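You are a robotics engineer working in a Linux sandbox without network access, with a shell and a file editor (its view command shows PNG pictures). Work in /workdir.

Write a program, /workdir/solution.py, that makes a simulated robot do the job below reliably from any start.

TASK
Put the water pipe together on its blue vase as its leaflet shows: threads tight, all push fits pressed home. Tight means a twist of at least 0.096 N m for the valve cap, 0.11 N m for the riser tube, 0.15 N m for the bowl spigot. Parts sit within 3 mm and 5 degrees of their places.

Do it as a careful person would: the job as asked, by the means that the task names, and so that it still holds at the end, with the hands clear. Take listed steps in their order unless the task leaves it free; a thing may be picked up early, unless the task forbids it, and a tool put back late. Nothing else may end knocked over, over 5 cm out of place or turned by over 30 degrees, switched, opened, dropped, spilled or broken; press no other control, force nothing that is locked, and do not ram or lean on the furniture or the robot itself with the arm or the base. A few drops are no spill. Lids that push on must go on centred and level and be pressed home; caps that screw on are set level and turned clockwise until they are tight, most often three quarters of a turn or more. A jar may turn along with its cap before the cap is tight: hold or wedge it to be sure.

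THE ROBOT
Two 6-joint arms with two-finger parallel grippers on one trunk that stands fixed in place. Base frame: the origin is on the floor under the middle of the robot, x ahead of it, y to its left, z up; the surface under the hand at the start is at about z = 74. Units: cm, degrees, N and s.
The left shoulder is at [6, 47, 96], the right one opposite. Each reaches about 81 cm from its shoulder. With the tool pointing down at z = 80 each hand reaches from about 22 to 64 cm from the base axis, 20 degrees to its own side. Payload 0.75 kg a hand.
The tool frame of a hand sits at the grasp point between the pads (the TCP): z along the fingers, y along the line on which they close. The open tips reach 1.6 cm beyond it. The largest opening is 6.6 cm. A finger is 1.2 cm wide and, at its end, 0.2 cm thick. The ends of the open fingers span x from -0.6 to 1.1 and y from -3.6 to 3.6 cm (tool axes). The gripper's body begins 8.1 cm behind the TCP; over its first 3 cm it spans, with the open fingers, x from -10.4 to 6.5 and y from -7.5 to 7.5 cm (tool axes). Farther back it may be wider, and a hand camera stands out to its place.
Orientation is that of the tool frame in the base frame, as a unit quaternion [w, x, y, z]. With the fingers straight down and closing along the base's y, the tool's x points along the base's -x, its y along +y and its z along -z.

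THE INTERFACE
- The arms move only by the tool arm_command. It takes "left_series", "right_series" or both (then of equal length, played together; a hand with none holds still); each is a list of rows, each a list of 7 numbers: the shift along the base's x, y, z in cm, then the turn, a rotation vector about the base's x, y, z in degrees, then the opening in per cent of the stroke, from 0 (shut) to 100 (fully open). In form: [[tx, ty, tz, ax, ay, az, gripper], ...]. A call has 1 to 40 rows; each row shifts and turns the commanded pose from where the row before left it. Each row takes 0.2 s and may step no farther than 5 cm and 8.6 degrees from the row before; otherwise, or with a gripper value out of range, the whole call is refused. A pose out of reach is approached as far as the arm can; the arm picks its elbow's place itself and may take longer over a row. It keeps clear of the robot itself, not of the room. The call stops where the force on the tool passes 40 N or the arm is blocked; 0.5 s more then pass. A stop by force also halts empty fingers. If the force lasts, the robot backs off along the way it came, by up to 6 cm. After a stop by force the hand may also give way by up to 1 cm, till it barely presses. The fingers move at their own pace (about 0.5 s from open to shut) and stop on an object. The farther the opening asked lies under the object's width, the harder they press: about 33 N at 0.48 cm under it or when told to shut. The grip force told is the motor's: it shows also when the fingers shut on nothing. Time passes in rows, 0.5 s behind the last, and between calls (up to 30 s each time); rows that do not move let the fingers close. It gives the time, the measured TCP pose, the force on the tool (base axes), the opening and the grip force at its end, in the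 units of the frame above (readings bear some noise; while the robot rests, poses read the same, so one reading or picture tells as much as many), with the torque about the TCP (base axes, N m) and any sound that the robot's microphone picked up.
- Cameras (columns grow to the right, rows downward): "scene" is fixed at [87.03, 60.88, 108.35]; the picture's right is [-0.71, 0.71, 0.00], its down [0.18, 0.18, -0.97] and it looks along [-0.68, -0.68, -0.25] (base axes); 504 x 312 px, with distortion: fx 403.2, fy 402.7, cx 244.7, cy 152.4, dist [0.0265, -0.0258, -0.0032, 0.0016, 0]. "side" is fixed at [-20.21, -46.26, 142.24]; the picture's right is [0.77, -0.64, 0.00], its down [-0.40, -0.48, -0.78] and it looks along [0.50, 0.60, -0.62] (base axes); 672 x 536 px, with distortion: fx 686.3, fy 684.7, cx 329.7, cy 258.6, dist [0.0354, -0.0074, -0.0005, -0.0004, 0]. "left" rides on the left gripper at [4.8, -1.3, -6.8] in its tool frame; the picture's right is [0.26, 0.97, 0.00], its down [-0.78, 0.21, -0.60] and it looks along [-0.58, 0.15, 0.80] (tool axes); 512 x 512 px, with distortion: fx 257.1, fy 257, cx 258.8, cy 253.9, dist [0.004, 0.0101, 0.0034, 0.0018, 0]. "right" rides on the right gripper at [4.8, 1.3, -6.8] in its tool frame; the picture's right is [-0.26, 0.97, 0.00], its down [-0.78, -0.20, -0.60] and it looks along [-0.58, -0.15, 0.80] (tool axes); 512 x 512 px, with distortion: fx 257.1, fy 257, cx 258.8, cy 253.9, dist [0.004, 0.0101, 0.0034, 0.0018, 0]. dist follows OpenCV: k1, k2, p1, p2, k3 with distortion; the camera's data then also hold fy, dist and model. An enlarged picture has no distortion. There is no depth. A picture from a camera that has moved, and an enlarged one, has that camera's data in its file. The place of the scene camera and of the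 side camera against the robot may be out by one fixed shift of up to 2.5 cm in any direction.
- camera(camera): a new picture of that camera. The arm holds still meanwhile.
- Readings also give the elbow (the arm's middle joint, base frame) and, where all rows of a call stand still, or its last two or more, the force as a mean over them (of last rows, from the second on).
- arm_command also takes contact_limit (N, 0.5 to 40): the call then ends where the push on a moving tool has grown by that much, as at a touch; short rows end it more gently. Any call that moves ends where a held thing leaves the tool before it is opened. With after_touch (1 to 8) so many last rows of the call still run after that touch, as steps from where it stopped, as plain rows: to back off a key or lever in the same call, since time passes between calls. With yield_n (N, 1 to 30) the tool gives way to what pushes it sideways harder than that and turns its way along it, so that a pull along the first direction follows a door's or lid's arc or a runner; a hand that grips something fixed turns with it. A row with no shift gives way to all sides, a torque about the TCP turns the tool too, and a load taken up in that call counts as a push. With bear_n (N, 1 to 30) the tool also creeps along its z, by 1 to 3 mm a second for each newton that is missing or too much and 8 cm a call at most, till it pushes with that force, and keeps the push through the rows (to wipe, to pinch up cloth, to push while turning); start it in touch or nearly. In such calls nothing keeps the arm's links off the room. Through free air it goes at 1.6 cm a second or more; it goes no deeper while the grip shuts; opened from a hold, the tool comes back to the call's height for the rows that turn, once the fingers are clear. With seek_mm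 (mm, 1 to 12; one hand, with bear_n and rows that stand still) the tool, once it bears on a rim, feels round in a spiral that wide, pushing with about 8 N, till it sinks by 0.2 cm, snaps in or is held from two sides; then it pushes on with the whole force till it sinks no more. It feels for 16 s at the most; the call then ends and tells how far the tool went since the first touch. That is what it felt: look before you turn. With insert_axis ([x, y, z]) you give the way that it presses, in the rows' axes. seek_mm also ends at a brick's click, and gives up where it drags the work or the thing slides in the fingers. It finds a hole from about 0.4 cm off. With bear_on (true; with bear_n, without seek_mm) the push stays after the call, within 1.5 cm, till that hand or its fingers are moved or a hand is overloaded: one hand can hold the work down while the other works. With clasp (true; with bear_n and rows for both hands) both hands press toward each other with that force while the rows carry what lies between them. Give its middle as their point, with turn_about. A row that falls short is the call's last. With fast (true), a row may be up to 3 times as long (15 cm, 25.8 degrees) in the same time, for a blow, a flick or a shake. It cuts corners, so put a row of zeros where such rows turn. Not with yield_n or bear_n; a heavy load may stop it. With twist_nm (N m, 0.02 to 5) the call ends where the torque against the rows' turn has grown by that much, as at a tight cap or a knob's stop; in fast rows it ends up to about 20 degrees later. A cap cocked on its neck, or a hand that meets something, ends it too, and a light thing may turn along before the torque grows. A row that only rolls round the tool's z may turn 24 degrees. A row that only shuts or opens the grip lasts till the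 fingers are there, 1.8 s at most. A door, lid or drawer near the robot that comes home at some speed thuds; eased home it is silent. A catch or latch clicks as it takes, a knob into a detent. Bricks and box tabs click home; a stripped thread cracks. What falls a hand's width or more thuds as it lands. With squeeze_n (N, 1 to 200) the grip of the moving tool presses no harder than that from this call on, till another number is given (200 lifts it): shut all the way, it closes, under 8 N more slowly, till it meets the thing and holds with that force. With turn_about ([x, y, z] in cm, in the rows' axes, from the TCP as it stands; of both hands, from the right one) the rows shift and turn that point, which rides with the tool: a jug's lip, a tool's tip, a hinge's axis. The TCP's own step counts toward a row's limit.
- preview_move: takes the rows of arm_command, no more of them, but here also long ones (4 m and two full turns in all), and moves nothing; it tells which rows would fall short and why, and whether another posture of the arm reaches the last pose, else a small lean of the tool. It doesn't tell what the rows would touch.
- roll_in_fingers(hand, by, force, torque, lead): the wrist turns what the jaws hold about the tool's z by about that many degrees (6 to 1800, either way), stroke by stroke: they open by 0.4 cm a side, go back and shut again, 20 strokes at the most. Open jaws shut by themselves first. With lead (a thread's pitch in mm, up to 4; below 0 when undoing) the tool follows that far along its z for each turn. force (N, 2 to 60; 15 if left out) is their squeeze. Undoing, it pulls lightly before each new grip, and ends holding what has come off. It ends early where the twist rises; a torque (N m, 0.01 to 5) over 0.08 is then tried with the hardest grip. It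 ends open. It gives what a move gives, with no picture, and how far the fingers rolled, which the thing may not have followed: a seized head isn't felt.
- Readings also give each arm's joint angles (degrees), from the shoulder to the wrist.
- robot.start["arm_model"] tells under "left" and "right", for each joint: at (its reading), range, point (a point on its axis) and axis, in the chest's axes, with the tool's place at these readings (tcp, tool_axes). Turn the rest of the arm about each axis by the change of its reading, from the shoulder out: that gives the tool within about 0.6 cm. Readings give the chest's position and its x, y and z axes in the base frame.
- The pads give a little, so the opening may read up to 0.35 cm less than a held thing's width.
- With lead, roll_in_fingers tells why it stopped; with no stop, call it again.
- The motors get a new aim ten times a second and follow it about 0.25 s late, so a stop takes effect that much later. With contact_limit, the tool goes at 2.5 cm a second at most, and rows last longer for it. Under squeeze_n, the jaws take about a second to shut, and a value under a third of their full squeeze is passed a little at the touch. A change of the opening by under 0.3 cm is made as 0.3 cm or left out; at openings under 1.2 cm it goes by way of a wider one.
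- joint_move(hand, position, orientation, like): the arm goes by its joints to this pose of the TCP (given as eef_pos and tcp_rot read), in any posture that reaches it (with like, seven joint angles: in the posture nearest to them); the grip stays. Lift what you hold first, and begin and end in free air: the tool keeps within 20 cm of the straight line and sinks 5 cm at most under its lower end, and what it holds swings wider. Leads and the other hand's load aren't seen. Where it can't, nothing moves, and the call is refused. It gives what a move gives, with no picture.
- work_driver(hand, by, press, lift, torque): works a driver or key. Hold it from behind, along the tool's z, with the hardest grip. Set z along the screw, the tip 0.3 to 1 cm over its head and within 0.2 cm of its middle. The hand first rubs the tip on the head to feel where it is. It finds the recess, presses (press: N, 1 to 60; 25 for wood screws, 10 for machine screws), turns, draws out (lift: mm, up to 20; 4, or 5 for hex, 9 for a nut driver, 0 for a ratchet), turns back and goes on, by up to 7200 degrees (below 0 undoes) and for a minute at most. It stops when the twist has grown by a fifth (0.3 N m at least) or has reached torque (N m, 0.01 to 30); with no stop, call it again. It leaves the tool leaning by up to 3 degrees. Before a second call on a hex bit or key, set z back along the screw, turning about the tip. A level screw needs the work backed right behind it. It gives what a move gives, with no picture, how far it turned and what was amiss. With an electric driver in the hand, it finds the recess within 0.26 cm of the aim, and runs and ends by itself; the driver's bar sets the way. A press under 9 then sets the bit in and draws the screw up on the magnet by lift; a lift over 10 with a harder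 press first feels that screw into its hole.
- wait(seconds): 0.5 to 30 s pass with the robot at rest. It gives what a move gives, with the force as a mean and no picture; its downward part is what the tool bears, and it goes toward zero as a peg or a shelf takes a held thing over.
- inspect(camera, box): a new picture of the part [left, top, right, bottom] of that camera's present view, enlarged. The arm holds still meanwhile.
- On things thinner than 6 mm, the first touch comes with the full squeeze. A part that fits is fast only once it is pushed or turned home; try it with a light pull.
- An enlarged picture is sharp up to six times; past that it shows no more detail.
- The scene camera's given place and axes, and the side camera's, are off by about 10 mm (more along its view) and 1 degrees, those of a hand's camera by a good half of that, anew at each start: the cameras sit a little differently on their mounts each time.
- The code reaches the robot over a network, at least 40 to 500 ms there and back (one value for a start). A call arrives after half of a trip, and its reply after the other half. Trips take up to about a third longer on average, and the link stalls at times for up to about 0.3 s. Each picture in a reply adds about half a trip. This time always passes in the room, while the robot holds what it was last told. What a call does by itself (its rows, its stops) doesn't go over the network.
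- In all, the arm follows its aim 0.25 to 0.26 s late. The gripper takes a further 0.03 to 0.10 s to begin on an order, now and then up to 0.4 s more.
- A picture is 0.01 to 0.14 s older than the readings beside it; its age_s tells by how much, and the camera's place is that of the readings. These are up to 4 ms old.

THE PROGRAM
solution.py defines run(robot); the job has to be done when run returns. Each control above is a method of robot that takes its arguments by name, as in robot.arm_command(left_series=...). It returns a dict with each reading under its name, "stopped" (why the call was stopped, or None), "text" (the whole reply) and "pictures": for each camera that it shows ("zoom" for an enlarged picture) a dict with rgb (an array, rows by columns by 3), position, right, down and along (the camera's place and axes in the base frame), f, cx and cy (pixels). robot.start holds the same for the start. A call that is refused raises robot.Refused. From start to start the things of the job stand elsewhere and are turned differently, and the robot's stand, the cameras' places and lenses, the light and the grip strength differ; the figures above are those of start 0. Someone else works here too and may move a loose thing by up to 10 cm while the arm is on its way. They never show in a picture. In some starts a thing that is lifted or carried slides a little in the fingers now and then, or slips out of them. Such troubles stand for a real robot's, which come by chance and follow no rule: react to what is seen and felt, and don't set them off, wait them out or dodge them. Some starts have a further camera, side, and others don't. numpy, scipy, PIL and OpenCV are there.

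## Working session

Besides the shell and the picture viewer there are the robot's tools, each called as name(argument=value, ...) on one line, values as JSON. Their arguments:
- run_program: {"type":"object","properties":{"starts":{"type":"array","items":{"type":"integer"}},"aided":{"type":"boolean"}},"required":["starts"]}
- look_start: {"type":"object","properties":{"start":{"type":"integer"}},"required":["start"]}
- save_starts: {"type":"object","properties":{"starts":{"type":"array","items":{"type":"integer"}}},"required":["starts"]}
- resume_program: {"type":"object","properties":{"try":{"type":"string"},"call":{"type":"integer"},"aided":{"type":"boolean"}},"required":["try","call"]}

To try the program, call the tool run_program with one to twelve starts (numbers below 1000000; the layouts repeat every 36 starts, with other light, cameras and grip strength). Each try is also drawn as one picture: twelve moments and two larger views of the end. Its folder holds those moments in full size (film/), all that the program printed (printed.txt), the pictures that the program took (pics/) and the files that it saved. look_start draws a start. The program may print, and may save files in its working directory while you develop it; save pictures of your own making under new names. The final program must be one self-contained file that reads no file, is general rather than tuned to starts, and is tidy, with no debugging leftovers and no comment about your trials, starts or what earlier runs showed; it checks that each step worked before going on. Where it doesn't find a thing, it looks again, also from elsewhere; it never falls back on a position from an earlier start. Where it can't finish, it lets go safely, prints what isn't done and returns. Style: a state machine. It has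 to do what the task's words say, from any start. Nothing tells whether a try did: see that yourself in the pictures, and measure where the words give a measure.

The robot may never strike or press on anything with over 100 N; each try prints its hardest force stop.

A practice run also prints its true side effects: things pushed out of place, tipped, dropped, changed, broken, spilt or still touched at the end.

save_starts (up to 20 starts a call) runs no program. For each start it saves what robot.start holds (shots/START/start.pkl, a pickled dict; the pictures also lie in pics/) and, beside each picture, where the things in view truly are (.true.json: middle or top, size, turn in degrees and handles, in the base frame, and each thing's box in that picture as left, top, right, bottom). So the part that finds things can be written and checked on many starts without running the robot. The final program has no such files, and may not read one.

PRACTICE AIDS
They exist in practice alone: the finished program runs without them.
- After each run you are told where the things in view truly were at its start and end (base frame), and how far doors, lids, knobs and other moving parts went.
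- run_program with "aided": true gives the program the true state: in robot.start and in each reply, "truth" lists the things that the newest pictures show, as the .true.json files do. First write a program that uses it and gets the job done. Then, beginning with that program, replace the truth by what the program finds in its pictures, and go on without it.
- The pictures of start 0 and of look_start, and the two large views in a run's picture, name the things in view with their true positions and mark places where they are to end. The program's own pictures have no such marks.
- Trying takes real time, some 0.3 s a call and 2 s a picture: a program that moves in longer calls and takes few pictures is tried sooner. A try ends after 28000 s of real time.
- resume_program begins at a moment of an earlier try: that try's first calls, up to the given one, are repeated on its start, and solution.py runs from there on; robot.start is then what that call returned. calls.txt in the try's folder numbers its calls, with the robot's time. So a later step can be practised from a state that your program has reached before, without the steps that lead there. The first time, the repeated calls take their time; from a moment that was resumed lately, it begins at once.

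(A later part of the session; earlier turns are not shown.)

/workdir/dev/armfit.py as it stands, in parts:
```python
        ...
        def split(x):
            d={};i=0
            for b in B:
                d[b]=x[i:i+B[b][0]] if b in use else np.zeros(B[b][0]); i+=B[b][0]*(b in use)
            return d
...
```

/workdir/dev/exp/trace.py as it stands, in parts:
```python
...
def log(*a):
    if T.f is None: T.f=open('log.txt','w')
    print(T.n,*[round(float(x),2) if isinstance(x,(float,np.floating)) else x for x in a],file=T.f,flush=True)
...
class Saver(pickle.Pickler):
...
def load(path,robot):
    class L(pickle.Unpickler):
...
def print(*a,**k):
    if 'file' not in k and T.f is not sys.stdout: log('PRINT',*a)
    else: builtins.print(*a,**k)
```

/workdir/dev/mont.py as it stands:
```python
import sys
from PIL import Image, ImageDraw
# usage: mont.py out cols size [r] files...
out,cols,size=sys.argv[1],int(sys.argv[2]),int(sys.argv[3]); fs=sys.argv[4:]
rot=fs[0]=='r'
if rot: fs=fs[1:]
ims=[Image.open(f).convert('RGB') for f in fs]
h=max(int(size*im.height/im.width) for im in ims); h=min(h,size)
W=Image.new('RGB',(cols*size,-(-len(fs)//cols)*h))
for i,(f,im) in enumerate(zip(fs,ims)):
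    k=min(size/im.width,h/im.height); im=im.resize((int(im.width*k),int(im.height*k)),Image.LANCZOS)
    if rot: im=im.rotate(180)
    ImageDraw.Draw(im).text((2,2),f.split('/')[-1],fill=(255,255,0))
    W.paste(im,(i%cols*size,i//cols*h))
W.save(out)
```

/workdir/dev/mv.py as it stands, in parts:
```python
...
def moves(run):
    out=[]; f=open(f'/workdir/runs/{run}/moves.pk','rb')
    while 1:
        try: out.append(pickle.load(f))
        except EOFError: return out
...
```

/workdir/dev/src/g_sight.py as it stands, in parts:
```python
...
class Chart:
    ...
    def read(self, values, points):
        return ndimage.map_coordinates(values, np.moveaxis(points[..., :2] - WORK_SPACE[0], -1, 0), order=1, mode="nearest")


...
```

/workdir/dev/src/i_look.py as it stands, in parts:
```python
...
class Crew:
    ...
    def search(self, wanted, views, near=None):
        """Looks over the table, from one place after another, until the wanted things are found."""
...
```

```bash
cd /workdir/dev; W=190 ./rg 040_start38 822 850 | cut -c1-190; echo; W=190 ./rg 040_start41 912 930 | cut -c1-190; echo; W=190 ./rg 040_start6 553 592 | grep -v check | cut -c1-170
```

```text
822 l 5 [41.45 18.9 97.73] F [-4.7 3.3 -2.6] w 3.43 33.4 miss [-1.1 1.8 0.3]
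823 l 4 [41.46 18.77 97.7] F [-5.8 5.3 -2.5] w 3.43 32.9 miss [-1. 0.4 -0.2]
824 l 5 [41.71 18.63 96.93] F [1.4 0.2 1.9] w 3.43 32.5 miss [1.6 -1.2 0.5]
825 pipe ris81 [41.66 17.7] -109 [41.4 18.0 83.0] -109.0 t0
825 r collar ok 0.71 0.96 0 [41.84 17.57 96.88] t0.4 loc [-0.03 -0.01 1.59] TRUE [41.6 17.8 96.9] t1
826 l 13 [41.65 18.59 90.74] F [-0.8 0.4 2.5] w 3.43 32.4 {'heard': 'pop'} miss [1.7 -1.3 1.2]
827 Z ball 87.5/88.4/89.2 colla 89.3/90.7/92.0 white 83.0/84.3/85.6 hub 76.9/83.1/89.2 valve 87.7/88.8/89.8 black 88.1/89.0/89.9 hose 88.6/90.7/92.7 riser 87.7/91.9/96.2
827 pipe ris66!15 [41.78 17.66] -109 [41.4 18.0 83.1] -109.0 t1
827 r collar ok 0.64 0.65 1 [41.81 17.51 90.62] t0.9 loc [-0.02 -0. 1.65] TRUE [41.5 17.8 90.7] t1
828 l 1 [41.68 18.54 90.73] F [0.1 -1. 2.3] w 4.52 0.1 
829 l 9 [42.28 20.04 94.42] F [-0.7 -0.7 -3.3] w 4.52 0.1 miss [0.8 -0. 0.5]
830 Z ball 87.5/88.3/89.1 colla 89.3/90.6/91.9 white 83.0/84.3/85.5 hub 77.0/83.1/89.1 valve 87.7/88.7/89.7 black 88.1/89.0/89.9 hose 88.6/90.7/92.7 riser 87.7/91.9/96.1
830 pipe ris68 hos52 [41.65 17.71] -109 [41.4 18.0 83.1] -109.0 t0
830 r collar ok 0.67 0.71 1 [41.7 17.66 90.5] t0.2 loc [-0.04 0.03 1.59] TRUE [41.4 17.9 90.6] t0
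830 STATE choose collar 1568s cpu 303 271M
830 STATE fasten collar 1568s cpu 303 271M
830 STATE confirm collar 1568s cpu 303 271M
830 STATE press collar 1568s cpu 303 271M
831 r 40 [27.65 -43.19 111.05] F [3.2 0.8 2.6] w 6.55 0.2 
832 l 31 [42.02 18.12 96.04] F [1. -0.8 1.8] w 3.55 0.0 
833 pipe vas77 whi?78 val61 bla75 hub54 ris71 hos57 [41.69 17.7] -109 [41.4 18.0 83.1] -109.0 t0
833 l collar ok 0.71 0.85 1 [41.74 17.65 90.53] t0.2 loc [-0.04 0.04 1.61] TRUE [41.4 17.9 90.6] t0
834 l 6 [41.89 18.14 94.04] F [1. -0.8 2.4] w 1.52 0.1 miss [0.1 -0.8 0.5]
835 l 4 [41.77 18.22 93.44] F [-2.9 1.7 2.6] w 1.52 0.2 miss [-1. -0.1 -0.4]
836 l 3 [41.81 18.22 93.43] F [-1.3 0.7 7.6] w 1.52 0.3 
837 l 4 [41.81 18.24 93.35] F [-1.9 2.1 11.2] w 1.56 0.6 
838 l 4 [41.83 18.25 93.34] F [2.4 -1.8 20.9] w 1.56 0.1 
839 l 4 [41.84 18.26 93.34] F [4.2 -1.5 27.3] w 1.56 0.4 
840 l 4 [41.84 18.27 93.34] F [-0.8 1.4 30.3] w 1.56 0.2 
841 l 4 [41.82 18.23 93.34] F [-0.3 -1.3 2.8] w 1.52 0.7 STOP 4: the force on the tool passed its limit at 40 N (the readings are from after the stop) 
842 l 4 [41.81 18.29 93.36] F [0.1 -0.5 -2.] w 1.52 0.1 
843 l 8 [41.95 18.19 96.9] F [0.3 0.8 -3.6] w 1.52 0.0 miss [1.1 -0.4 4.4]
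843 STATE confirm collar 1602s cpu 305 271M
845 CONFIRM collar False 0.11 0.23 1
846 r 31 [41.75 9.96 92.94] F [-5.6 -6.3 -0.2] w 6.55 0.0 
847 pipe vas55 whi72 val?64 bla73 hub61 ris66 hos57 [41.73 17.73] -109 [41.4 18.0 83.0] -109.0 t0
847 r collar ok 0.65 0.79 0 [41.77 17.65 90.56] t0.9 loc [-0.06 0.05 1.63] TRUE [41.4 17.9 90.5] t0
848 pipe vas69 whi77 val?62 bla79 hub56 ris69 hos58 [41.73 17.74] -109 [41.4 18.0 83.0] -109.0 t0
848 r collar ok 0.63 0.79 0 [41.77 17.64 90.58] t0.9 loc [-0.05 0.07 1.65] TRUE [41.4 17.9 90.5] t0
848 CONFIRM collar True 0.15 0.61 1
848 PRINT The collar sits in its place but one of the push fits was not heard to snap home.
848 STATE choose bead 1609s cpu 309 271M
848 ERRAND left bead 4.25 fit [0. 1.7] tilts 23.6 23.78
848 STATE take bead 1609s cpu 309 271M
849 r 31 [27.75 -43.29 110.95] F [2.6 1.6 1.7] w 6.55 0.1 
850 l 27 [39.05 -2.62 81.47] F [-0.4 -0.5 1.6] w 5.34 0.0 

912 pipe vas65 val?50 bla77 hub57 hos54 [38.7 -11.66] 116 [38.7 -10.6 83.1] 118.0 t1
912 r riser ok 0.67 0.85 1 [38.75 -11.77 91.8] t1.5 loc [0.04 -0.03 10.75] TRUE [38.7 -10.8 92.0] t1
912 PRINT The riser took a twist of 0.22 N m.
913 r 19 [38.6 -11.44 99.58] F [-0.9 0.3 -3.2] w 3.65 0.1 miss [-3. -3.5 -5.2]
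914 l 1 [37.19 -4.95 87.39] F [-0.4 0.5 -0.5] w 3.67 0.0 
915 l 8 [35.41 -1.62 88.67] F [2.9 -5.3 -4.] w 3.67 0.2 miss [0.2 0.1 0.3]
915 STATE confirm riser 1645s cpu 307 274M
915 STATE press riser 1645s cpu 307 274M
916 r 32 [38.65 -10.35 100.45] F [-2. -1.6 -0.7] w 3.65 0.1 
917 pipe vas76!10 val68!13 bla45 hub52 hos48 [38.6 -11.38] 116 [38.7 -10.6 83.1] 118.0 t0
917 r riser ok 0.52 1.0 2 [38.62 -11.45 91.83] t0.9 loc [0.02 -0.02 10.76] TRUE [38.7 -10.7 91.9] t0
918 r 7 [38.34 -10.2 98.32] F [1.4 2.1 2.8] w 1.76 0.2 miss [0.7 -0.5 -0.5]
919 r 22 [38.18 -10.14 91.11] F [1. 0.6 1.5] w 1.76 0.1 miss [-0.9 0.2 1.4]
920 r 3 [38.16 -10.23 91.02] F [-2.1 -2.7 5.5] w 1.76 0.2 
921 r 4 [38.15 -10.2 90.95] F [-1.6 -0.9 9.7] w 1.78 0.4 
922 r 5 [38.17 -10.2 90.93] F [1. 1.3 18.9] w 1.76 0.1 
923 r 4 [38.17 -10.2 90.92] F [-1.5 0.4 25.1] w 1.76 0.4 
924 r 4 [38.17 -10.2 90.91] F [-1.3 -0.5 30.2] w 1.76 0.2 
925 r 4 [38.17 -10.2 90.9] F [-5.2 -5.3 32.1] w 1.76 0.3 
926 r 13 [38.14 -10.2 90.97] F [2.8 2.4 0.6] w 1.76 0.1 
927 r 16 [38.4 -10.44 100.97] F [-0.7 0.3 -4.] w 1.76 0.1 miss [0.8 -2.8 1.3]
927 STATE confirm riser 1677s cpu 309 274M
928 pipe vas57 whi75 bla64 hub57 hos46 [38.66 -11.54] 116 [38.7 -10.7 83.0] 118.0 t0
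928 l riser ok 0.57 0.31 1 [38.66 -11.59 91.73] t0.7 loc [-0.07 0.04 10.68] TRUE [38.7 -10.7 91.8] t0
929 pipe whi79 bla66 hub52 hos52 [38.66 -11.52] 116 [38.7 -10.7 83.0] 118.0 t0
929 l riser ok 0.57 0.29 1 [38.65 -11.57 91.72] t0.9 loc [-0.09 0.05 10.66] TRUE [38.7 -10.7 91.8] t0
929 CONFIRM riser True -0.12 1.18 1
929 PRINT The riser sits in its place but one of the push fits was not heard to snap home.
929 STATE choose collar 1677s cpu 313 274M
929 ERRAND left collar 15.34 fit [-0.01 0.8] tilts 42.06 41.79
929 STATE take collar 1677s cpu 313 274M
930 l 29 [29.05 -5.34 79.68] F [-0.2 1.2 2.5] w 4.46 0.1 

553 r 4 [38.54 -9.32 94.06] F [0.6 1.3 5.2] w 0.0 25.1 miss [-0.4 1.3 0.1]
554 r 4 [38.53 -9.33 94.06] F [-1.9 -0.4 7.5] w 0.0 25.3 
555 r 4 [38.46 -9.21 94.01] F [2.1 4.5 14.5] w 0.0 25.8 {'heard': 'pop'}
556 r 5 [38.32 -9.12 93.97] F [3.9 5.5 21.5] w 0.0 25.3 
557 r 4 [38.22 -9.05 93.94] F [0.2 2.4 24.6] w 0.0 25.7 
558 r 4 [38.11 -9. 93.91] F [0.4 4.5 29.4] w 0.0 25.7 
559 r 4 [37.99 -8.9 93.86] F [-0.9 2.2 32.4] w 0.0 25.8 
560 r 13 [37.99 -8.84 93.94] F [3.8 4.2 3.2] w 0.0 26.3 
561 r 8 [38.48 -9.35 97.] F [-0.6 0.8 -3.1] w 0.0 25.9 miss [-1.1 1.1 -0.9]
562 l 32 [27.39 43.51 111.29] F [-0.2 -1.1 -2.] w 6.55 0.0 
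563 r 19 [40.76 -13.18 94.89] F [6.4 5.9 0.3] w 6.59 0.1 
564 Z ball 87.3/88.3/89.3 white 83.0/84.3/85.5 hub 77.0/83.1/89.1 valve 87.7/88.7/89.7 black 88.1/89.0/89.9 hose 88.7/90.7/92.8
564 pipe vas69 whi?70 val64 bla64 hub54 hos53 [40.52 -13.54] 123 [40.7 -13.8 83.1] 123.0 t0
564 r riser ok 0.58 0.82 1 [27.83 1.96 78.2] t0.1 TRUE [28.0 1.8 78.2] t0
565 Z ball 87.3/88.3/89.3 white 83.0/84.3/85.5 hub 77.0/83.1/89.1 valve 87.7/88.7/89.7 black 88.1/89.0/89.9 hose 88.7/90.7/92.8
565 r hub ok 0.55 0.64 0 [40.52 -13.54 82.98] t0.2 loc [0.03 -0.02 -6.01] TRUE [40.7 -13.8 83.1] t0
566 EXP before side0 {'snap': 6 'pop': 3} vase 74.0/79.2/84.5 white 83.0/84.3/85.5 hub 77.0/83.1/89.1
567 r 14 [40.67 -12.99 88.2] F [0.7 0.1 2.6] w 6.59 0.1 miss [1.1 0.2 1.3]
568 r 4 [40.57 -13.09 88.18] F [-0.7 0.1 0.2] w 6.59 0.0 miss [-0.1 -0.7 1.3]
569 r 1 [40.58 -13.09 88.16] F [2.8 2. 3.3] w 5.13 32.6 
570 r 11 [40.49 -13.14 88.94] F [2. 1.4 -8.1] w 5.13 33.3 miss [-0.9 -0.8 -9.1]
571 EXP PULL side0 -8.1 {'snap': 6 'pop': 3} vase 74.0/79.2/84.5 white 83.8/85.0/86.3 hub 77.8/83.8/89.9
572 r 13 [40.47 -13.1 88.17] F [0.7 -1.1 4.4] w 5.13 32.8 miss [-1. -0.4 -0.8]
573 r 1 [40.53 -13.02 88.1] F [1.5 -0.4 1.3] w 6.61 0.1 
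574 r 14 [40.56 -12.99 95.35] F [0.5 0.2 -2.8] w 6.61 0.1 miss [-0.4 0.8 -0.8]
575 pipe vas70 val62 bla61 hub56 hos52 [40.48 -13.58] 123 [40.6 -13.8 83.1] 123.0 t0
575 r riser ok 0.61 0.76 6 [27.82 1.98 78.2] t0.1 TRUE [28.0 1.8 78.2] t0
576 EXP after {'snap': 6 'pop': 3} vase 74.0/79.2/84.5 white 83.0/84.3/85.5 hub 77.0/83.1/89.1
577 r 16 [40.56 -12.9 93.01] F [0. 0.2 2.3] w 3.49 0.2 
578 pipe vas66 whi?69 val61 bla68 hub52 hos55 [40.47 -13.59] 123 [40.6 -13.8 83.1] 123.0 t0
578 r riser ok 0.53 0.64 2 [27.82 1.98 78.2] t0.1 TRUE [28.0 1.8 78.2] t0
579 r hub ok 0.54 0.62 0 [40.48 -13.59 82.98] t0.2 loc [0.03 -0.02 -6.01] TRUE [40.6 -13.8 83.1] t0
580 r 5 [40.43 -13.1 91.02] F [0.5 0.1 1.1] w 2.39 0.0 miss [-0.7 -0.6 -0.6]
581 r 6 [40.56 -12.98 89.2] F [-0.2 -1.7 2.6] w 2.39 0.1 miss [0.6 0.6 1.1]
582 r 3 [40.53 -13.02 89.18] F [-1.1 -0.6 5.5] w 2.39 0.0 
583 r 4 [40.52 -13.03 89.14] F [1.1 1.9 10.1] w 2.39 0.0 
584 r 5 [40.51 -13.09 89.06] F [1.1 -0.6 16.5] w 2.36 0.0 {'heard': 'snap'}
585 r 4 [40.53 -13.09 89.06] F [0.4 1.3 24.2] w 2.38 0.2 
586 r 4 [40.53 -13.09 89.05] F [-1. -1.1 26.6] w 2.38 0.1 
587 r 4 [40.53 -13.1 89.04] F [1.3 0.1 32.4] w 2.38 0.1 
588 r 13 [40.52 -13.07 89.09] F [1.6 1.8 -0.3] w 2.39 0.0 
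589 r 10 [40.64 -13.1 93.71] F [1.9 0.7 -2.4] w 2.39 0.2 miss [1.3 -0.7 1.4]
590 r 14 [40.57 -13.05 95.21] F [0.5 -0.7 -2.6] w 6.61 0.0 
591 Z ball 87.2/88.2/89.2 white 82.9/84.2/85.4 hub 76.9/83.0/89.0 valve 87.6/88.6/89.6 black 88.0/88.9/89.8 hose 88.5/90.6/92.6
591 pipe vas69 val63 bla63 hub56 hos53 [40.5 -13.66] 123 [40.6 -13.8 83.0] 123.0 t0
591 r riser ok 0.62 0.76 0 [27.82 1.98 78.2] t0.1 TRUE [28.0 1.8 78.2] t0
592 Z ball 87.2/88.2/89.2 white 82.9/84.2/85.4 hub 76.9/83.0/89.0 valve 87.6/88.6/89.6 black 88.0/88.9/89.8 hose 88.5/90.6/92.6
592 r hub ok 0.56 0.62 0 [40.5 -13.66 82.98] t0.3 loc [0.03 -0.02 -6.01] TRUE [40.6 -13.8 83.0] t0
```

```bash
cd /workdir/dev
W=170 ./rg 040_start45 125 216 | grep -v "^[0-9]* [lr] [0-9]" | cut -c1-170
```

```text
128 r vase ok 0.6 1.0 0 [45.89 -17.03 79.27] t0.2 TRUE [44.9 -16.9 79.2] t0
128 STATE choose white seal 227s cpu 98 221M
128 STATE make_site white seal 227s cpu 98 221M
128 STATE choose white seal 227s cpu 98 221M
128 ERRAND right white seal 3.72 fit [2.18 2.15] tilts 0.03 0.03
128 STATE take white seal 227s cpu 98 221M
130 r white seal ok 0.83 0.96 0 [41.41 -1.84 75.24] t0.4 TRUE [40.4 -1.8 75.2] t0
132 r white seal ok 0.83 0.88 0 [41.42 -1.86 75.25] t0.4 TRUE [40.4 -1.8 75.2] t0
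138 r white seal ok 0.82 0.7 0 [41.25 -2.02 79.7] t2.6 loc [0.26 -2.23 3.28] TRUE [40.3 -2.0 79.8] t2
138 STATE carry white seal 244s cpu 99 221M
138 ERRAND right white seal 2.25 fit [2.15 2.17] tilts 0.31 2.44
138 STATE fit white seal 244s cpu 99 221M
140 pipe vas50 [45.85 -17.05] 90 [44.9 -16.9 79.2] -163.0 t0
140 r white seal ok 0.81 0.7 0 [45.93 -17.12 88.32] t0.4 loc [0.27 -2.21 3.27] TRUE [45.0 -17.0 88.5] t1
143 pipe vas?14 [45.85 -17.06] 90 [49.2 -15.0 79.2] -162.0 t0
143 l white seal ok 0.58 0.88 0 [45.93 -17.13 88.39] t0.5 loc [0.27 -2.22 3.29] TRUE [44.9 -17.1 88.5] t1
144 pipe vas?21 [45.85 -17.05] 90 [49.2 -15.0 79.2] -162.0 t0
144 l white seal ok 0.61 0.96 0 [45.93 -17.13 88.39] t0.5 loc [0.27 -2.22 3.29] TRUE [44.9 -17.1 88.5] t1
147 l vase False 0.14 0.66 -1 [45.85 -17.05 79.26] t0.0 TRUE [49.2 -15.0 79.2] t0
147 l white seal ok 0.71 0.96 1 [45.8 -17.03 86.72] t0.1 loc [0.26 -2.22 3.3] TRUE [44.8 -17.0 86.8] t1
148 pipe vas?17 [45.85 -17.06] 90 [49.2 -15.0 79.2] -162.0 t0
148 l white seal ok 0.8 0.96 1 [45.79 -17.03 86.71] t0.2 loc [0.26 -2.22 3.3] TRUE [44.8 -17.0 86.8] t1
150 pipe vas?9 [45.85 -17.06] 90 [49.2 -15.0 79.2] -162.0 t0
150 r white seal ok 0.83 0.7 0 [45.81 -17.05 86.29] t0.5 loc [0.26 -2.2 3.31] TRUE [44.9 -17.0 86.4] t1
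151 pipe vas?19 [45.84 -17.06] 90 [49.2 -15.0 79.2] -162.0 t0
151 l white seal ok 0.8 0.96 1 [45.82 -17.04 86.29] t0.4 loc [0.26 -2.2 3.31] TRUE [44.9 -17.0 86.4] t1
156 pipe vas?20 [45.84 -17.06] 90 [49.2 -15.0 79.2] -162.0 t0
156 l white seal ok 0.82 0.86 0 [46.09 -16.99 85.64] t0.4 loc [0.27 -2.21 3.29] TRUE [45.1 -16.9 85.8] t0
158 pipe vas?18 [45.84 -17.06] 90 [49.3 -15.0 79.2] -163.0 t0
158 l white seal ok 0.84 0.83 4 [46.08 -16.88 85.47] t4.9 loc [0.27 -2.36 3.08] TRUE [45.1 -16.9 85.6] t5
161 pipe vas?19 [45.84 -17.06] 90 [49.3 -15.0 79.2] -163.0 t0
161 l white seal False 0.26 0.82 -1 [45.84 -17.05 85.48] t0.0 loc [0. 0. 10.22] TRUE [34.9 -26.4 75.2] t0
161 STATE choose white seal 287s cpu 110 221M
161 STATE fasten white seal 287s cpu 110 221M
161 STATE press white seal 287s cpu 110 221M
163 r vase False 0.09 0.62 -1 [45.84 -17.06 79.26] t0.0 TRUE [49.3 -15.0 79.2] t0
163 r white seal False 0.14 0.9 -1 [45.84 -17.05 85.48] t0.0 loc [0. 0. 10.22] TRUE [34.9 -26.4 75.2] t0
163 PRINT In 'press': the pipe was not seen where it should be.
163 STATE recover white seal 294s cpu 111 221M
165 STATE choose white seal 298s cpu 111 221M
167 r vase False 0.11 0.78 -1 [45.84 -17.06 79.26] t0.0 TRUE [49.3 -15.0 79.2] t0
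169 r vase ok 0.66 0.87 15 [50.33 -15.35 79.26] t0.1 TRUE [49.3 -15.0 79.2] t0
169 STATE fasten white seal 313s cpu 114 221M
169 STATE press white seal 313s cpu 114 221M
171 pipe vas73 [50.2 -15.06] 86 [49.3 -15.0 79.2] -163.0 t0
171 r white seal False 0.24 1.0 -1 [50.21 -15.06 85.48] t0.1 loc [-0. -0. 10.22] TRUE [34.9 -26.4 75.2] t0
172 r white seal False 0.23 1.0 -1 [50.21 -15.06 85.48] t0.1 loc [-0. -0. 10.22] TRUE [34.9 -26.4 75.2] t0
174 l white seal False 0.22 0.82 -1 [50.21 -15.06 85.48] t0.1 loc [-0. -0. 10.22] TRUE [34.9 -26.4 75.2] t0
174 PRINT In 'press': the white seal was not seen where it should be.
174 STATE recover white seal 327s cpu 115 221M
176 STATE choose white seal 329s cpu 115 221M
178 r vase ok 0.58 0.89 0 [50.24 -15.14 79.26] t0.1 TRUE [49.3 -15.0 79.2] t0
180 r white seal False 0.24 0.94 -1 [50.24 -15.14 85.48] t0.0 loc [-0. -0. 10.22] TRUE [34.9 -26.4 75.2] t0
182 r white seal ok 0.51 0.97 4 [49.08 -16.21 85.04] t9.1 loc [-1.15 1.23 9.8] TRUE [34.9 -26.4 75.2] t0
182 STATE arrange white seal 346s cpu 118 221M
182 STATE choose white seal 346s cpu 118 221M
182 STATE make_site white seal 346s cpu 118 221M
182 ERRAND right vase 5.74 [46. -17. 74.] [0. 9.4] tilts 11.97 12.0
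182 STATE take white seal 346s cpu 118 221M
184 r vase ok 0.61 0.53 1 [50.12 -15.13 79.26] t0.1 TRUE [49.3 -15.0 79.2] t0
186 r vase ok 0.67 0.36 7 [50.26 -15.15 79.25] t2.6 TRUE [49.3 -15.0 79.2] t0
191 r vase ok 0.55 0.39 0 [50.19 -15.08 83.26] t1.2 loc [1.98 -0.26 10.46] TRUE [49.3 -15.0 83.4] t1
191 STATE carry white seal 365s cpu 121 221M
191 ERRAND right vase 2.55 [46. -17. 74.] [-0.04 9.42] tilts 9.94 10.68
191 STATE set_down white seal 365s cpu 121 221M
193 r vase ok 0.55 0.41 0 [45.96 -17.3 83.82] t0.6 loc [1.99 -0.28 10.46] TRUE [45.1 -17.2 84.0] t0
198 r vase ok 0.62 0.53 1 [46.02 -16.72 79.19] t0.5 TRUE [45.1 -16.7 79.2] t0
198 STATE choose white seal 379s cpu 123 221M
198 STATE make_site white seal 379s cpu 123 221M
198 STATE choose white seal 379s cpu 123 221M
198 ERRAND right white seal 4.26 fit [2.18 2.15] tilts 8.92 0.09
198 STATE take white seal 379s cpu 123 221M
200 r white seal False 0.19 0.97 -1 [44.49 -16.84 85.14] t8.9 loc [-1.2 1.21 9.91] TRUE [34.9 -26.4 75.2] t0
202 l white seal False 0.2 0.96 -1 [44.49 -16.84 85.14] t8.9 loc [-1.2 1.21 9.91] TRUE [34.9 -26.4 75.2] t0
202 PRINT In 'take': the white seal was not seen where it should be.
202 STATE recover white seal 391s cpu 124 221M
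204 STATE choose white seal 393s cpu 124 221M
206 r vase ok 0.6 0.86 0 [46.06 -16.84 79.24] t0.1 TRUE [45.1 -16.7 79.2] t0
208 r white seal False 0.3 0.76 -1 [44.5 -16.95 85.14] t8.8 loc [-1.21 1.21 9.9] TRUE [34.9 -26.4 75.2] t0
210 r white seal ok 0.48 1.0 3 [43.81 -18.41 85.43] t7.3 loc [-2.8 0.64 10.19] TRUE [34.9 -26.4 75.2] t0
210 ERRAND right white seal 4.15 fit [2.18 2.15] tilts 7.32 0.02
210 STATE take white seal 411s cpu 127 221M
213 r white seal False 0.11 0.97 -1 [43.81 -18.41 85.43] t7.3 loc [-2.8 0.64 10.19] TRUE [34.9 -26.4 75.2] t0
215 l white seal False 0.22 0.95 -1 [43.81 -18.41 85.43] t7.3 loc [-2.8 0.64 10.19] TRUE [34.9 -26.4 75.2] t0
215 PRINT In 'take': the white seal was not seen where it should be.
215 STATE recover white seal 437s cpu 128 221M
```

```bash
cd /workdir/dev; W=230 ./rg 040_start51 140 165 | cut -c1-230; W=230 ./rg 040_start37 215 224 | cut -c1-230; sed -n '/def weakest/,/^$/p' src/d_vision.py
```

```text
140 l 8 [28.52 -9.31 78.12] F [0.4 -0.6 2.1] w 1.47 32.9 miss [0.1 0.4 0.3]
141 l 6 [28.54 -9.28 77.45] F [-2.8 8.2 3.9] w 1.47 32.9 miss [0.3 0.6 1.2]
142 l 1 [28.51 -9.29 77.48] F [-1.2 1.8 -0.1] w 2.58 0.1 
143 l 9 [28.06 -7.79 81.2] F [3.2 -7.7 -2.8] w 2.58 0.1 miss [-0.9 -0.7 0.8]
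144 l bowl spigot ok 0.83 1.0 0 [30.01 -8.97 75.4] t0.4 TRUE [27.9 -10.3 75.4] t0
144 STATE choose white seal 348s cpu 163 222M
144 STATE make_site white seal 348s cpu 163 222M
144 ERRAND left vase 6.71 [31. 18. 74.] [0. 9.4] tilts 35.75 36.0
144 STATE take white seal 348s cpu 164 222M
145 l 26 [53.04 1.63 88.62] F [-5.8 5.4 1.1] w 6.58 0.1 
146 l vase ok 0.61 0.66 1 [56.43 1.11 79.31] t0.6 TRUE [55.0 -1.6 79.2] t0
147 l 8 [54.04 0.1 86.27] F [-1.9 2. 1.6] w 6.58 0.2 miss [-0.4 -1.6 0.]
148 l vase ok 0.59 0.64 1 [56.5 1.02 79.31] t0.4 TRUE [55.0 -1.6 79.2] t0
149 l 6 [54.65 -0.45 84.88] F [-8.6 7.3 1.2] w 6.58 0.0 miss [-1.6 -0.1 -0.8]
150 l 4 [55.06 -0.74 84.45] F [-7.2 6.2 1.] w 6.58 0.0 miss [0. -0.4 -0.5]
151 l 1 [55.13 -0.75 84.44] F [0.1 -0.8 3.] w 5.26 33.0 
152 l 8 [54.77 -0.42 85.65] F [13.1 -13.1 -15.2] w 5.26 33.2 miss [-3.9 3.8 -33.3]
153 l vase ok 0.54 0.62 0 [55.97 1.48 80.48] t2.8 loc [5.8 -0.02 8.85] TRUE [54.5 -1.1 80.5] t3
153 STATE carry white seal 370s cpu 166 222M
153 ERRAND left vase 2.7 [31. 18. 74.] [-0.01 9.43] tilts 33.0 35.76
153 STATE set_down white seal 370s cpu 166 222M
154 l 32 [54.09 1.53 84.69] F [-8.5 10.3 -0.7] w 5.26 33.7 STOP 7: the force on the tool passed its limit at 40 N (the readings are from after the stop) 
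154 PRINT In 'set_down': the left arm was stopped: STOP 7: the force on the tool passed its limit at 40 N (the readings are from after the stop).
154 STATE recover white seal 375s cpu 168 222M
154 STATE choose white seal 375s cpu 168 222M
154 STATE carry white seal 375s cpu 168 222M
154 ERRAND left vase 2.71 [31. 18. 74.] [-0.01 9.43] tilts 28.9 35.76
154 STATE set_down white seal 375s cpu 168 222M
155 l 28 [29.46 16.7 86.98] F [2.7 -5.6 -8.5] w 5.1 27.5 
156 MOVED vase 0.19
156 l vase ok 0.58 0.98 11 [32.29 18.42 82.45] t31.3 loc [0.67 -0.01 10.76] TRUE [31.7 17.1 82.3] t32
157 l 11 [30.53 16.9 86.] F [-6.5 3.1 8.] w 5.12 28.4 miss [-0.1 -4.3 9.2]
158 l 5 [30.37 16.58 85.73] F [-5.6 -3.1 19.3] w 5.15 29.4 miss [-1.6 -7.6 6.6]
159 l 4 [30.33 16.59 85.56] F [-6.9 -3.6 23.4] w 5.15 29.5 miss [-2.1 -7.5 4.9]
160 l 4 [30.32 16.75 85.5] F [-9.8 -4.9 27.3] w 5.12 28.4 miss [-2.2 -5.9 4.2]
161 l 4 [30.19 16.75 85.45] F [-1.4 1.8 0.1] w 5.14 28.2 STOP 3: the force on the tool passed its limit at 40 N (the readings are from after the stop) 
161 PRINT In 'set_down': the left arm was stopped: STOP 3: the force on the tool passed its limit at 40 N (the readings are from after the stop).
161 STATE recover white seal 394s cpu 170 222M
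162 l 9 [30.09 16.7 89.52] F [0.5 -1.4 -9.3] w 5.12 27.7 miss [-1.1 -0.2 -0.6]
162 STATE choose white seal 396s cpu 170 222M
162 STATE carry white seal 396s cpu 170 222M
162 STATE give_up white seal 396s cpu 170 222M
162 STATE finish white seal 396s cpu 170 222M
163 l 24 [27.39 41.41 111.11] F [0.5 -1.2 -8.5] w 5.1 28.2 
164 r 16 [26.71 -44.22 110.68] F [-0.6 -0.2 0.8] w 6.59 0.0 
164 PRINT Not done: white seal hub ball black seal valve cap hose spigot riser collar bead dish bowl spigot orange seal head lid
215 r 4 [59.8 -5.29 84.81] F [-8.7 -7. 0.6] w 6.57 0.0 miss [0.5 0.2 0.5]
216 r 1 [59.87 -5.21 84.8] F [-5.9 -5.5 0.9] w 5.25 32.8 
217 r 8 [59.57 -5.47 85.95] F [13.7 10.5 -15.3] w 5.25 33.2 miss [-3.2 -3.6 -33.5]
218 r vase ok 0.56 0.62 1 [60.12 -3.44 80.25] t2.4 loc [5.74 0.01 8.91] TRUE [59.6 -4.9 80.4] t3
218 STATE carry white seal 446s cpu 179 230M
218 ERRAND right vase 2.65 [36. 12. 74.] [-0.05 9.44] tilts 33.15 35.55
218 STATE set_down white seal 446s cpu 179 230M
219 r 26 [53.19 -0.36 84.86] F [-10. -6.5 -2.1] w 5.25 33.1 STOP 9: the force on the tool passed its limit at 40 N (the readings are from after the stop) 
219 PRINT In 'set_down': the right arm was stopped: STOP 9: the force on the tool passed its limit at 40 N (the readings are from after the stop).
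219 STATE recover white seal 450s cpu 179 230M
219 STATE choose white seal 450s cpu 179 230M
219 STATE carry white seal 450s cpu 179 230M
219 ERRAND right vase 5.22 [36. 12. 74.] [-0.05 9.44] tilts 30.01 35.55
219 STATE set_down white seal 450s cpu 179 230M
220 r 19 [36.65 8.97 87.5] F [6. 9.1 -7.9] w 5.31 33.0 
221 r vase ok 0.57 0.65 1 [36.74 10.59 81.65] t2.6 loc [5.4 -0.45 9.14] TRUE [36.5 9.6 81.7] t2
222 r 7 [36.16 10.39 85.57] F [-7.3 -11. -4.8] w 5.31 33.2 miss [0.8 -0.3 1.5]
223 r 4 [36.26 10.54 85.09] F [-3.3 -5.2 -0.6] w 5.31 33.0 miss [1.8 1.3 4.1]
224 r 1 [36.28 10.59 85.12] F [-3.4 -4.3 -0.8] w 6.4 0.1 
    def weakest(self):
        """The least agreement among the halves of the outline, and among its lengthwise and crosswise edges."""
        uv = self.outline.uv - self.outline.uv.mean(0)
        axes = np.linalg.svd(uv, full_matrices=False)[2]
        halves = [*(axes @ uv.T > 0), abs(self.outline.normal @ axes[0]) > 0.7]
        return min(self.agreement[part].sum() / (part.sum() + 0.1) for half in halves for part in (half, ~half))
```

```bash
cd /workdir/dev; W=170 ./rg 040_start49 804 845 | cut -c1-170;  W=170 ./rg 040_start49 906 920 | cut -c1-170
```

```text
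804 pipe vas58 whi75 bla68 hub56 hos55 [40.6 -12.91] 116 [41.0 -12.6 83.0] 116.0 t0
804 l riser None 0.6 0.26 -1 [40.58 -12.93 91.79] t0.1 loc [0. -0. 10.72] TRUE [41.0 -12.6 91.8] t0
805 pipe whi79 bla74 hub53 hos59 [40.6 -12.89] 116 [41.0 -12.6 83.0] 116.0 t0
805 l riser None 0.61 0.27 -1 [40.58 -12.92 91.79] t0.1 loc [0. -0. 10.72] TRUE [41.0 -12.6 91.8] t0
805 CONFIRM riser False -0.06 0.31 0
806 l 25 [35.83 -6.61 94.01] F [0. -0.3 -3.6] w 6.54 0.0 
807 pipe vas64 whi87 val58 bla74 hub54 hos?39 [40.65 -12.91] 116 [41.0 -12.6 83.0] 116.0 t0
807 l riser ok 0.59 0.95 0 [40.61 -12.94 91.81] t0.9 loc [-0.06 -0.02 10.74] TRUE [41.0 -12.6 91.8] t0
808 pipe whi85 val58 bla78 hub57 hos?44 [40.65 -12.91] 116 [41.0 -12.6 83.0] 116.0 t0
808 l riser ok 0.57 0.95 0 [40.59 -12.93 91.82] t1.1 loc [-0.05 -0.02 10.75] TRUE [41.0 -12.6 91.8] t0
808 CONFIRM riser True -0.03 0.87 0
808 STATE choose collar 1476s cpu 293 293M
808 ERRAND right collar 9.66 [34.64 8.75 86.06] [0. -0.27] tilts 8.07 87.33
808 STATE take collar 1476s cpu 293 293M
809 r 26 [26.23 -31.05 80.89] F [3.3 1.9 -3.9] w 5.11 0.1 
810 r collar ok 0.45 1.0 5 [24.4 -31. 73.21] t174.5 TRUE [25.0 -30.9 75.3] t0
811 r 8 [25.58 -30.87 78.09] F [1.4 0.4 2.8] w 5.11 0.1 miss [-0.8 -0.3 -0.1]
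812 r collar ok 0.41 1.0 1 [24.38 -30.98 73.2] t175.3 TRUE [25.0 -30.9 75.3] t0
813 r 5 [25.39 -30.62 76.57] F [1.5 0.3 2.6] w 5.11 0.1 miss [-0.3 0.7 0.6]
814 r 4 [25.4 -30.68 75.84] F [0.9 0.8 2.3] w 5.11 0.1 miss [0.1 0.2 -0.6]
815 r 3 [25.34 -30.71 75.54] F [-2. -3.2 15.] w 5.04 0.2 miss [-0.4 -0.3 0.6]
816 r 1 [25.45 -30.5 75.54] F [-1.3 0.1 10.9] w 3.5 29.5 
817 r 6 [25.25 -30.68 79.84] F [-0.4 -0.1 -4.8] w 3.5 29.5 miss [-2.2 -2.1 -2.5]
818 r collar ok 0.5 0.96 0 [24.29 -31.01 77.41] t178.6 loc [0.39 0.02 1.17] TRUE [24.8 -30.9 79.6] t1
818 STATE carry collar 1495s cpu 294 293M
818 ERRAND right collar 7.38 [34.23 -0.96 86.42] [-0.09 0.03] tilts 4.79 68.17
818 STATE offer collar 1495s cpu 295 293M
819 l 35 [27.83 43.6 111.36] F [2.9 -1.6 2.9] w 6.54 0.0 
820 r 29 [33.47 -1.49 87.13] F [-1.4 -4.3 1.8] w 3.5 30.0 
821 r collar ok 0.38 0.98 2 [34.86 -0.38 85.81] t100.2 loc [0.38 0.01 1.17] TRUE [33.8 -1.6 86.3] t71
821 ERRAND left collar 4.92 fit [-0.36 0.72] tilts 68.17 83.99
821 STATE take collar 1510s cpu 295 293M
822 l 32 [31.3 3.88 88.37] F [1.3 -0.2 2.] w 5.08 0.0 
823 l collar False 0.17 0.83 -1 [35.01 -0.17 85.83] t100.1 loc [0.38 0.01 1.17] TRUE [33.8 -1.5 86.3] t72
824 r collar ok 0.37 0.97 0 [34.88 -0.29 85.86] t98.6 loc [0.39 0.01 1.18] TRUE [33.8 -1.5 86.3] t72
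825 l 8 [32.37 1.88 87.15] F [-2.9 4.1 1.7] w 5.08 0.1 miss [-2. 0.7 -2.]
826 l collar False 0.23 0.75 -1 [35.02 -0.17 85.85] t98.6 loc [0.39 0.01 1.18] TRUE [33.8 -1.5 86.3] t72
827 r collar ok 0.39 0.97 0 [34.9 -0.27 85.89] t97.4 loc [0.4 0.01 1.18] TRUE [33.8 -1.5 86.3] t72
828 l 5 [33.31 0.58 86.86] F [-3.6 3.9 3.2] w 5.08 0.0 miss [-0.6 -0.1 0.9]
829 l 4 [33.85 0.28 86.58] F [-2.9 4.5 2.] w 5.08 0.1 miss [0.7 0.6 0.5]
830 l 2 [33.87 0.22 86.21] F [-2.4 3.8 3.1] w 5.08 0.0 miss [0.2 -0.7 -0.4]
831 l 1 [34.81 0.46 86.63] F [0.9 -0.6 1.1] w 0.0 22.9 STOP 1: the held thing left the tool 
831 PRINT In 'take': the fingers closed to 0.0 cm at the collar.
831 STATE recover collar 1527s cpu 296 293M
832 l 1 [34.82 0.5 86.53] F [0. -0.4 -0.8] w 0.8 0.1 
833 l 8 [32.08 4.51 88.54] F [2.8 -4.6 -4.4] w 0.8 0.1 miss [-1. -0.2 1.]
833 STATE choose collar 1531s cpu 296 293M
833 STATE carry collar 1531s cpu 296 293M
833 ERRAND right collar 7.36 [34.43 8.86 85.76] [-0.09 0.05] tilts 66.78 82.41
833 STATE offer collar 1531s cpu 297 293M
834 l 32 [27.66 43.54 111.39] F [-0.1 -0.6 -3.6] w 0.8 0.1 
835 r 22 [33.7 7.82 86.5] F [-2.3 -2.9 2.6] w 3.43 30.7 
836 r collar ok 0.39 0.97 8 [34.35 8.92 85.28] t87.7 loc [0.78 0.07 0.52] TRUE [34.3 7.8 85.7] t71
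836 ERRAND left collar 4.61 fit [-0.06 0.81] tilts 82.41 47.99
836 STATE take collar 1543s cpu 298 293M
837 l 38 [30.31 12.92 85.42] F [1.7 -0.9 1.8] w 5.08 0.1 
838 l collar False 0.22 0.91 -1 [34.56 9.12 85.35] t87.5 loc [0.78 0.07 0.52] TRUE [34.4 7.8 85.7] t72
839 r collar False 0.31 0.97 -1 [34.43 8.96 85.32] t87.5 loc [0.78 0.07 0.52] TRUE [34.4 7.8 85.7] t72
839 PRINT In 'take': the collar was not seen where it should be.
839 STATE recover collar 1552s cpu 298 293M
840 l 1 [30.1 12.87 85.37] F [1.4 -0.8 3.1] w 5.88 0.2 
841 l 3 [30.22 12.84 85.37] F [-1.9 1.2 4.6] w 5.88 0.1 miss [-0. 1. 0.2]
841 STATE choose collar 1555s cpu 298 293M
842 l 21 [32.41 15.8 88.86] F [2.6 -3.6 -3.9] w 6.58 0.1 
843 l collar False 0.55 0.94 -1 [34.62 9.22 85.61] t63.9 loc [1.01 0.07 0.78] TRUE [34.4 7.8 85.7] t72
844 l 40 [34.19 16.17 88.99] F [-4.7 1.7 1.4] w 6.58 0.0 
845 l collar None 0.46 1.0 -1 [34.65 9.08 86.07] t17.9 loc [1.09 0.07 1.45] TRUE [34.5 7.8 85.6] t72
908 PRINT In 'choose': the collar was not found.
908 STATE recover collar 1681s cpu 319 293M
908 STATE choose collar 1681s cpu 319 293M
909 l 34 [45.07 -15.62 97.15] F [-5.6 6.7 2.3] w 6.58 0.0 
910 l collar ok 0.65 0.5 34 [49.38 -31.62 96.47] t117.1 loc [1.52 0.25 -0.32] TRUE [49.8 -31.6 96.6] t19
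910 STATE carry collar 1690s cpu 321 293M
910 ERRAND right collar 2.81 [41.68 -39.2 76.1] [0.65 1.77] tilts 14.33 10.82
910 STATE set_down collar 1690s cpu 321 293M
911 r 24 [43.3 -37.51 81.25] F [4.8 1.3 -3.8] w 3.43 29.6 
912 r collar False 0.27 1.0 -1 [41.92 -37.99 80.82] t106.7 loc [1.55 0.25 -0.33] TRUE [43.1 -37.9 80.9] t0
913 l 34 [33.82 -21.17 95.71] F [-3.8 10.2 0.2] w 6.58 0.0 
914 l collar False 0.33 0.87 -1 [41.94 -38.02 80.82] t106.7 loc [1.55 0.25 -0.33] TRUE [43.0 -37.9 80.9] t0
914 PRINT In 'set_down': the collar was not seen where it should be.
914 STATE recover collar 1706s cpu 323 293M
915 r 3 [43.29 -37.63 81.29] F [0.3 0.1 0.1] w 3.43 29.7 miss [0.5 -0.6 0.8]
915 STATE choose collar 1708s cpu 323 293M
916 l 16 [33.75 -21.09 95.39] F [1.2 0.5 1.4] w 6.58 0.0 
917 l collar ok 0.49 0.6 24 [42.09 -38.14 81.56] t135.8 loc [0.93 0.28 -1.59] TRUE [43.1 -38.0 80.9] t1
917 STATE carry collar 1712s cpu 325 293M
917 STATE give_up collar 1712s cpu 327 293M
917 STATE finish collar 1712s cpu 329 293M
918 l 40 [27.77 43.37 111.58] F [3.7 -1.8 3.1] w 6.58 0.2 
919 l 4 [27.76 43.38 111.56] F [3.1 -1.1 2.9] w 6.58 0.1 
920 r 26 [28.46 -42.68 111.22] F [-0.2 -0.3 -3.1] w 3.43 30.3 
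920 PRINT Not done: collar bead dish bowl spigot orange seal head lid
```

```bash
cd /workdir/dev; cat > vl.py <<'EOF'
import pickle,glob,re,numpy as np
np.set_printoptions(precision=1,suppress=True,linewidth=200)
GIVE=np.array([0.3, 0.155, 0.17, 0.7, 0.35, 1.0])
for d in sorted(glob.glob('/workdir/runs/03[78]_start*')+glob.glob('/workdir/runs/04*_start*')):
    try: L=open(d+'/log.txt').read(3000000).split('\n')
    except: continue
    ns=[int(l.split()[0]) for i,l in enumerate(L) if 'STATE carry' in l and ' vase ' in L[i-1] and 'check' in L[i-1]]
    if not ns: continue
    f=open(d+'/moves.pk','rb'); M={}
    try:
        while 1: m=pickle.load(f); M[m[0]]=m
    except Exception: pass
    for n in ns:
        if n-1 not in M: continue
        _,h,t0,t1,a,aims,m0,m1,sense,l0,l1,*_=M[n-1]
        line=[l for l in L if l.startswith(f'{n-1} ')][0]; tl=[l for l in L if 'ERRAND' in l and int(l.split()[0])<n][-1].split('tilts')[1]
        p=np.array(re.search(r'\[(.*?)\]',line)[1].split(),float)
        print(d[-11:],h[0],'r',round(np.hypot(p[0]-6,p[1]-(47 if h=='left' else -47)),1),tl,'load',((m1-l1[0])/GIVE)[1:4],'lag',(aims[-1]-m1)[1:4],line.split('miss')[-1])
EOF
python3 vl.py; grep -n "collar" ../runs/040_start49/log.txt | head -5 | cut -c1-170
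cat ../runs/040_start{37,38,40,41,43,44,49,6}/log.txt | grep -o "vas?\?[0-9]\+" | sed 's/vas//' | awk '{q=($0~/\?/); gsub(/\?/,""); h[q" "int($0/5)*5]++} END{for(k in h) print k,h[k]}' | sort -k1,1n -k2,2n | tr '\n' ';'
```

```text
037_start10 l r 64.7  35.92 36.0 load [12.1  6.   0.1] lag [-3.2 -2.2 -0.3]  [-1.9  1.1 -7. ]
037_start14 r r 56.6  11.83 12.0 load [11.3  5.4 -0. ] lag [-3.2 -1.6  0.3]  [-0.5 -0.9 -4.9]
037_start14 l r 49.2  0.22 1.01 load [6.  3.8 0. ] lag [-0.3 -1.2  0.2] 232    . arm_ l 29  [29.62  3.89 95.68] F [-1.7  5.1 -0.2] Mz -0.04 w 6.56 0.2  
037_start17 l r 62.9  23.86 24.0 load [12.1  5.9  0.1] lag [-3.3 -1.7 -0. ]  [ 0.1  1.1 -4.6]
037_start20 r r 59.5  24.04 24.0 load [11.4  5.7 -0. ] lag [-3.6 -0.9  0.5]  [-0.2  0.1 -5.4]
037_start27 r r 59.7  23.75 24.0 load [11.5  5.7 -0.1] lag [-3.2 -1.4 -0. ]  [-1.2 -1.2 -3.9]
/038_start0 r r 66.8  35.99 36.0 load [12.6  6.1  0.2] lag [-4.  -0.4 -0.3]  [-0.1  0.1 -4.8]
038_start12 r r 58.6  23.81 24.0 load [11.2  5.6  0. ] lag [-3.1 -1.7 -0.1]  [-0.7 -1.3 -4.9]
038_start14 r r 56.4  12.14 12.0 load [11.3  5.4 -0.1] lag [-3.  -1.9 -0.1]  [-1.9 -1.9 -5. ]
038_start19 r r 54.2  11.77 12.0 load [10.7  5.4  0. ] lag [-3.4 -1.   0.1]  [-1.  -1.2 -5.1]
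038_start21 r r 52.6  0.21 0.0 load [11.  5. -0.] lag [-2.9 -1.9 -0.1]  [-1.3 -0.5 -4.4]
038_start28 l r 52.7  0.27 0.0 load [11.1  5.1  0. ] lag [-3.2 -1.2  0. ]  [-0.5  0.6 -3.8]
038_start29 l r 66.6  35.8 36.0 load [12.4  6.1  0.1] lag [-3.5 -1.7 -0.1]  [-0.6  0.6 -6.6]
038_start32 r r 63.9  35.83 36.0 load [12.   5.9 -0. ] lag [-3.4 -1.   0.6]  [-0.8 -0.1 -3.8]
038_start35 r r 61.9  23.81 24.0 load [12.   5.8  0. ] lag [-3.6 -1.4  0.1]  [-1.2 -1.3 -6.8]
040_start37 r r 67.8  35.11 36.0 load [12.9  6.1 -0.1] lag [-5.8 -1.8  0.4]  [ -3.2  -3.6 -33.5]
040_start40 r r 61.3  24.33 24.0 load [11.7  5.8 -0. ] lag [-2.8 -2.2  0.4]  [-1.6 -1.9 -3.9]
040_start41 r r 64.7  35.83 36.0 load [12.   6.  -0.1] lag [-3.5 -1.8  0.4]  [-0.7 -1.3 -8.2]
040_start43 r r 60.9  23.29 24.0 load [11.8  5.7  0.1] lag [-3.3 -1.5  0.2]  [-0.2 -1.3 -4.7]
040_start44 r r 55.8  12.05 12.0 load [11.1  5.4 -0.1] lag [-3.3 -1.5 -0.1]  [-1.5 -0.2 -6.5]
040_start45 r r 51.3  0.17 0.0 load [10.8  5.  -0.1] lag [-2.8 -2.   0. ]  [-2.4 -1.4 -4.6]
040_start45 r r 53.7  11.97 12.0 load [10.9  5.2 -0.2] lag [-3.2 -1.2  0.1]  [ 0.1 -0.4 -4.1]
040_start49 r r 59.2  24.06 24.0 load [11.3  5.7 -0.1] lag [-3.3 -1.3  0.1]  [-0.6 -0.6 -4.6]
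040_start51 l r 68.0  35.75 36.0 load [13.   6.1 -0. ] lag [-5.8 -1.8 -0. ]  [ -3.9   3.8 -33.3]
32:87   FOUND r collar 0.51 weak 0.41 [ 24.43 -30.53  74.64] t171.4 TRUE [25.0, -30.9, 75.3] t0 y133
942:808 STATE choose collar 1476s cpu 293 293M
943:808 ERRAND right collar 9.66 [34.64  8.75 86.06] [ 0.   -0.27] tilts 8.07 87.33
944:808 STATE take collar 1476s cpu 293 293M
946:810   check r collar ok 0.45 1.0 5 [ 24.4  -31.    73.21] t174.5 TRUE [25.0, -30.9, 75.3] t0 y133
0 45 35;0 50 111;0 55 134;0 60 129;0 65 111;0 70 111;0 75 37;0 80 8;1 30 1;1 35 2;1 40 8;1 55 1;
```

```bash
cd /workdir/dev; R=../runs; python3 mont.py /tmp/m.png 4 300 $(ls $R/040_start45/fit_0182*white* $R/040_start45/fit_0210*white* $R/040_start49/*found_collar* $R/040_start49/fit_0810* $R/040_start51/fit_0156* | head -8); sed -n '/def weights/,/^$/p' src/a_geom.py; sed -n '/^class Thing/,/^class Tool/p' src/e_belief.py
```

```text
    def weights(self, q):
        """About the torque (N m) that the arm's own weight puts on each joint."""
        R, tcp, elbow, wrist, axes = self.chain(q)
        middles = np.array([(self.shoulder + elbow) / 2, (elbow + wrist) / 2, tcp + R @ [-1.2, 0, -12]])
        masses = np.array([[0.8, 0.7, 0.9]] * 2 + [[0, 0.7, 0.9]] + [[0, 0, 0.9]] * 3)
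        on = np.array([self.shoulder, self.shoulder, elbow, wrist, wrist, wrist])
        return 0.098 * (cross(masses @ middles - masses.sum(1)[:, None] * on, -EZ) * axes).sum(1)

class Thing(Frame):
    def __init__(self, belief, name):
        self.name, self.shape = name, SHAPES[name]
        self.trust, self.sightings = 0.0, []
        super().__init__(belief, None, Pose(), variances(5, 20), self.shape.middle)

    @property
    def known(self):
        return bool(self.trust > 0 and self.base.trust > 0)

    @property
    def middle(self):
        return self.pose @ self.pivot

    @property
    def base(self):
        return self.parent.base if isinstance(self.parent, Thing) else self

    def jostle(self, share=1.0):
        """Allows for a shift of the thing: on the table or in its seat, or sliding and pivoting between fingers."""
        if isinstance(self.parent, Tool):
            self.loosen_about(PINCH, share ** 2 * variances([0.25, 0.08, 0.25], [7, 8, 4]))
        elif self.name == "vase":
            self.loosen(share ** 2 * variances([0.4, 0.4, 0.01], [0.05, 0.05, 5.0]))
        else:
            self.loosen(share ** 2 * variances(0.4, 5.0))

    def loosen_about(self, point, doubt):
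        lever = np.eye(6)
        lever[:3, 3:] = np.radians(cross(np.eye(3), self.local @ self.pivot - point)).T
        self.loosen(lever @ doubt @ lever.T)


class Tool:
```

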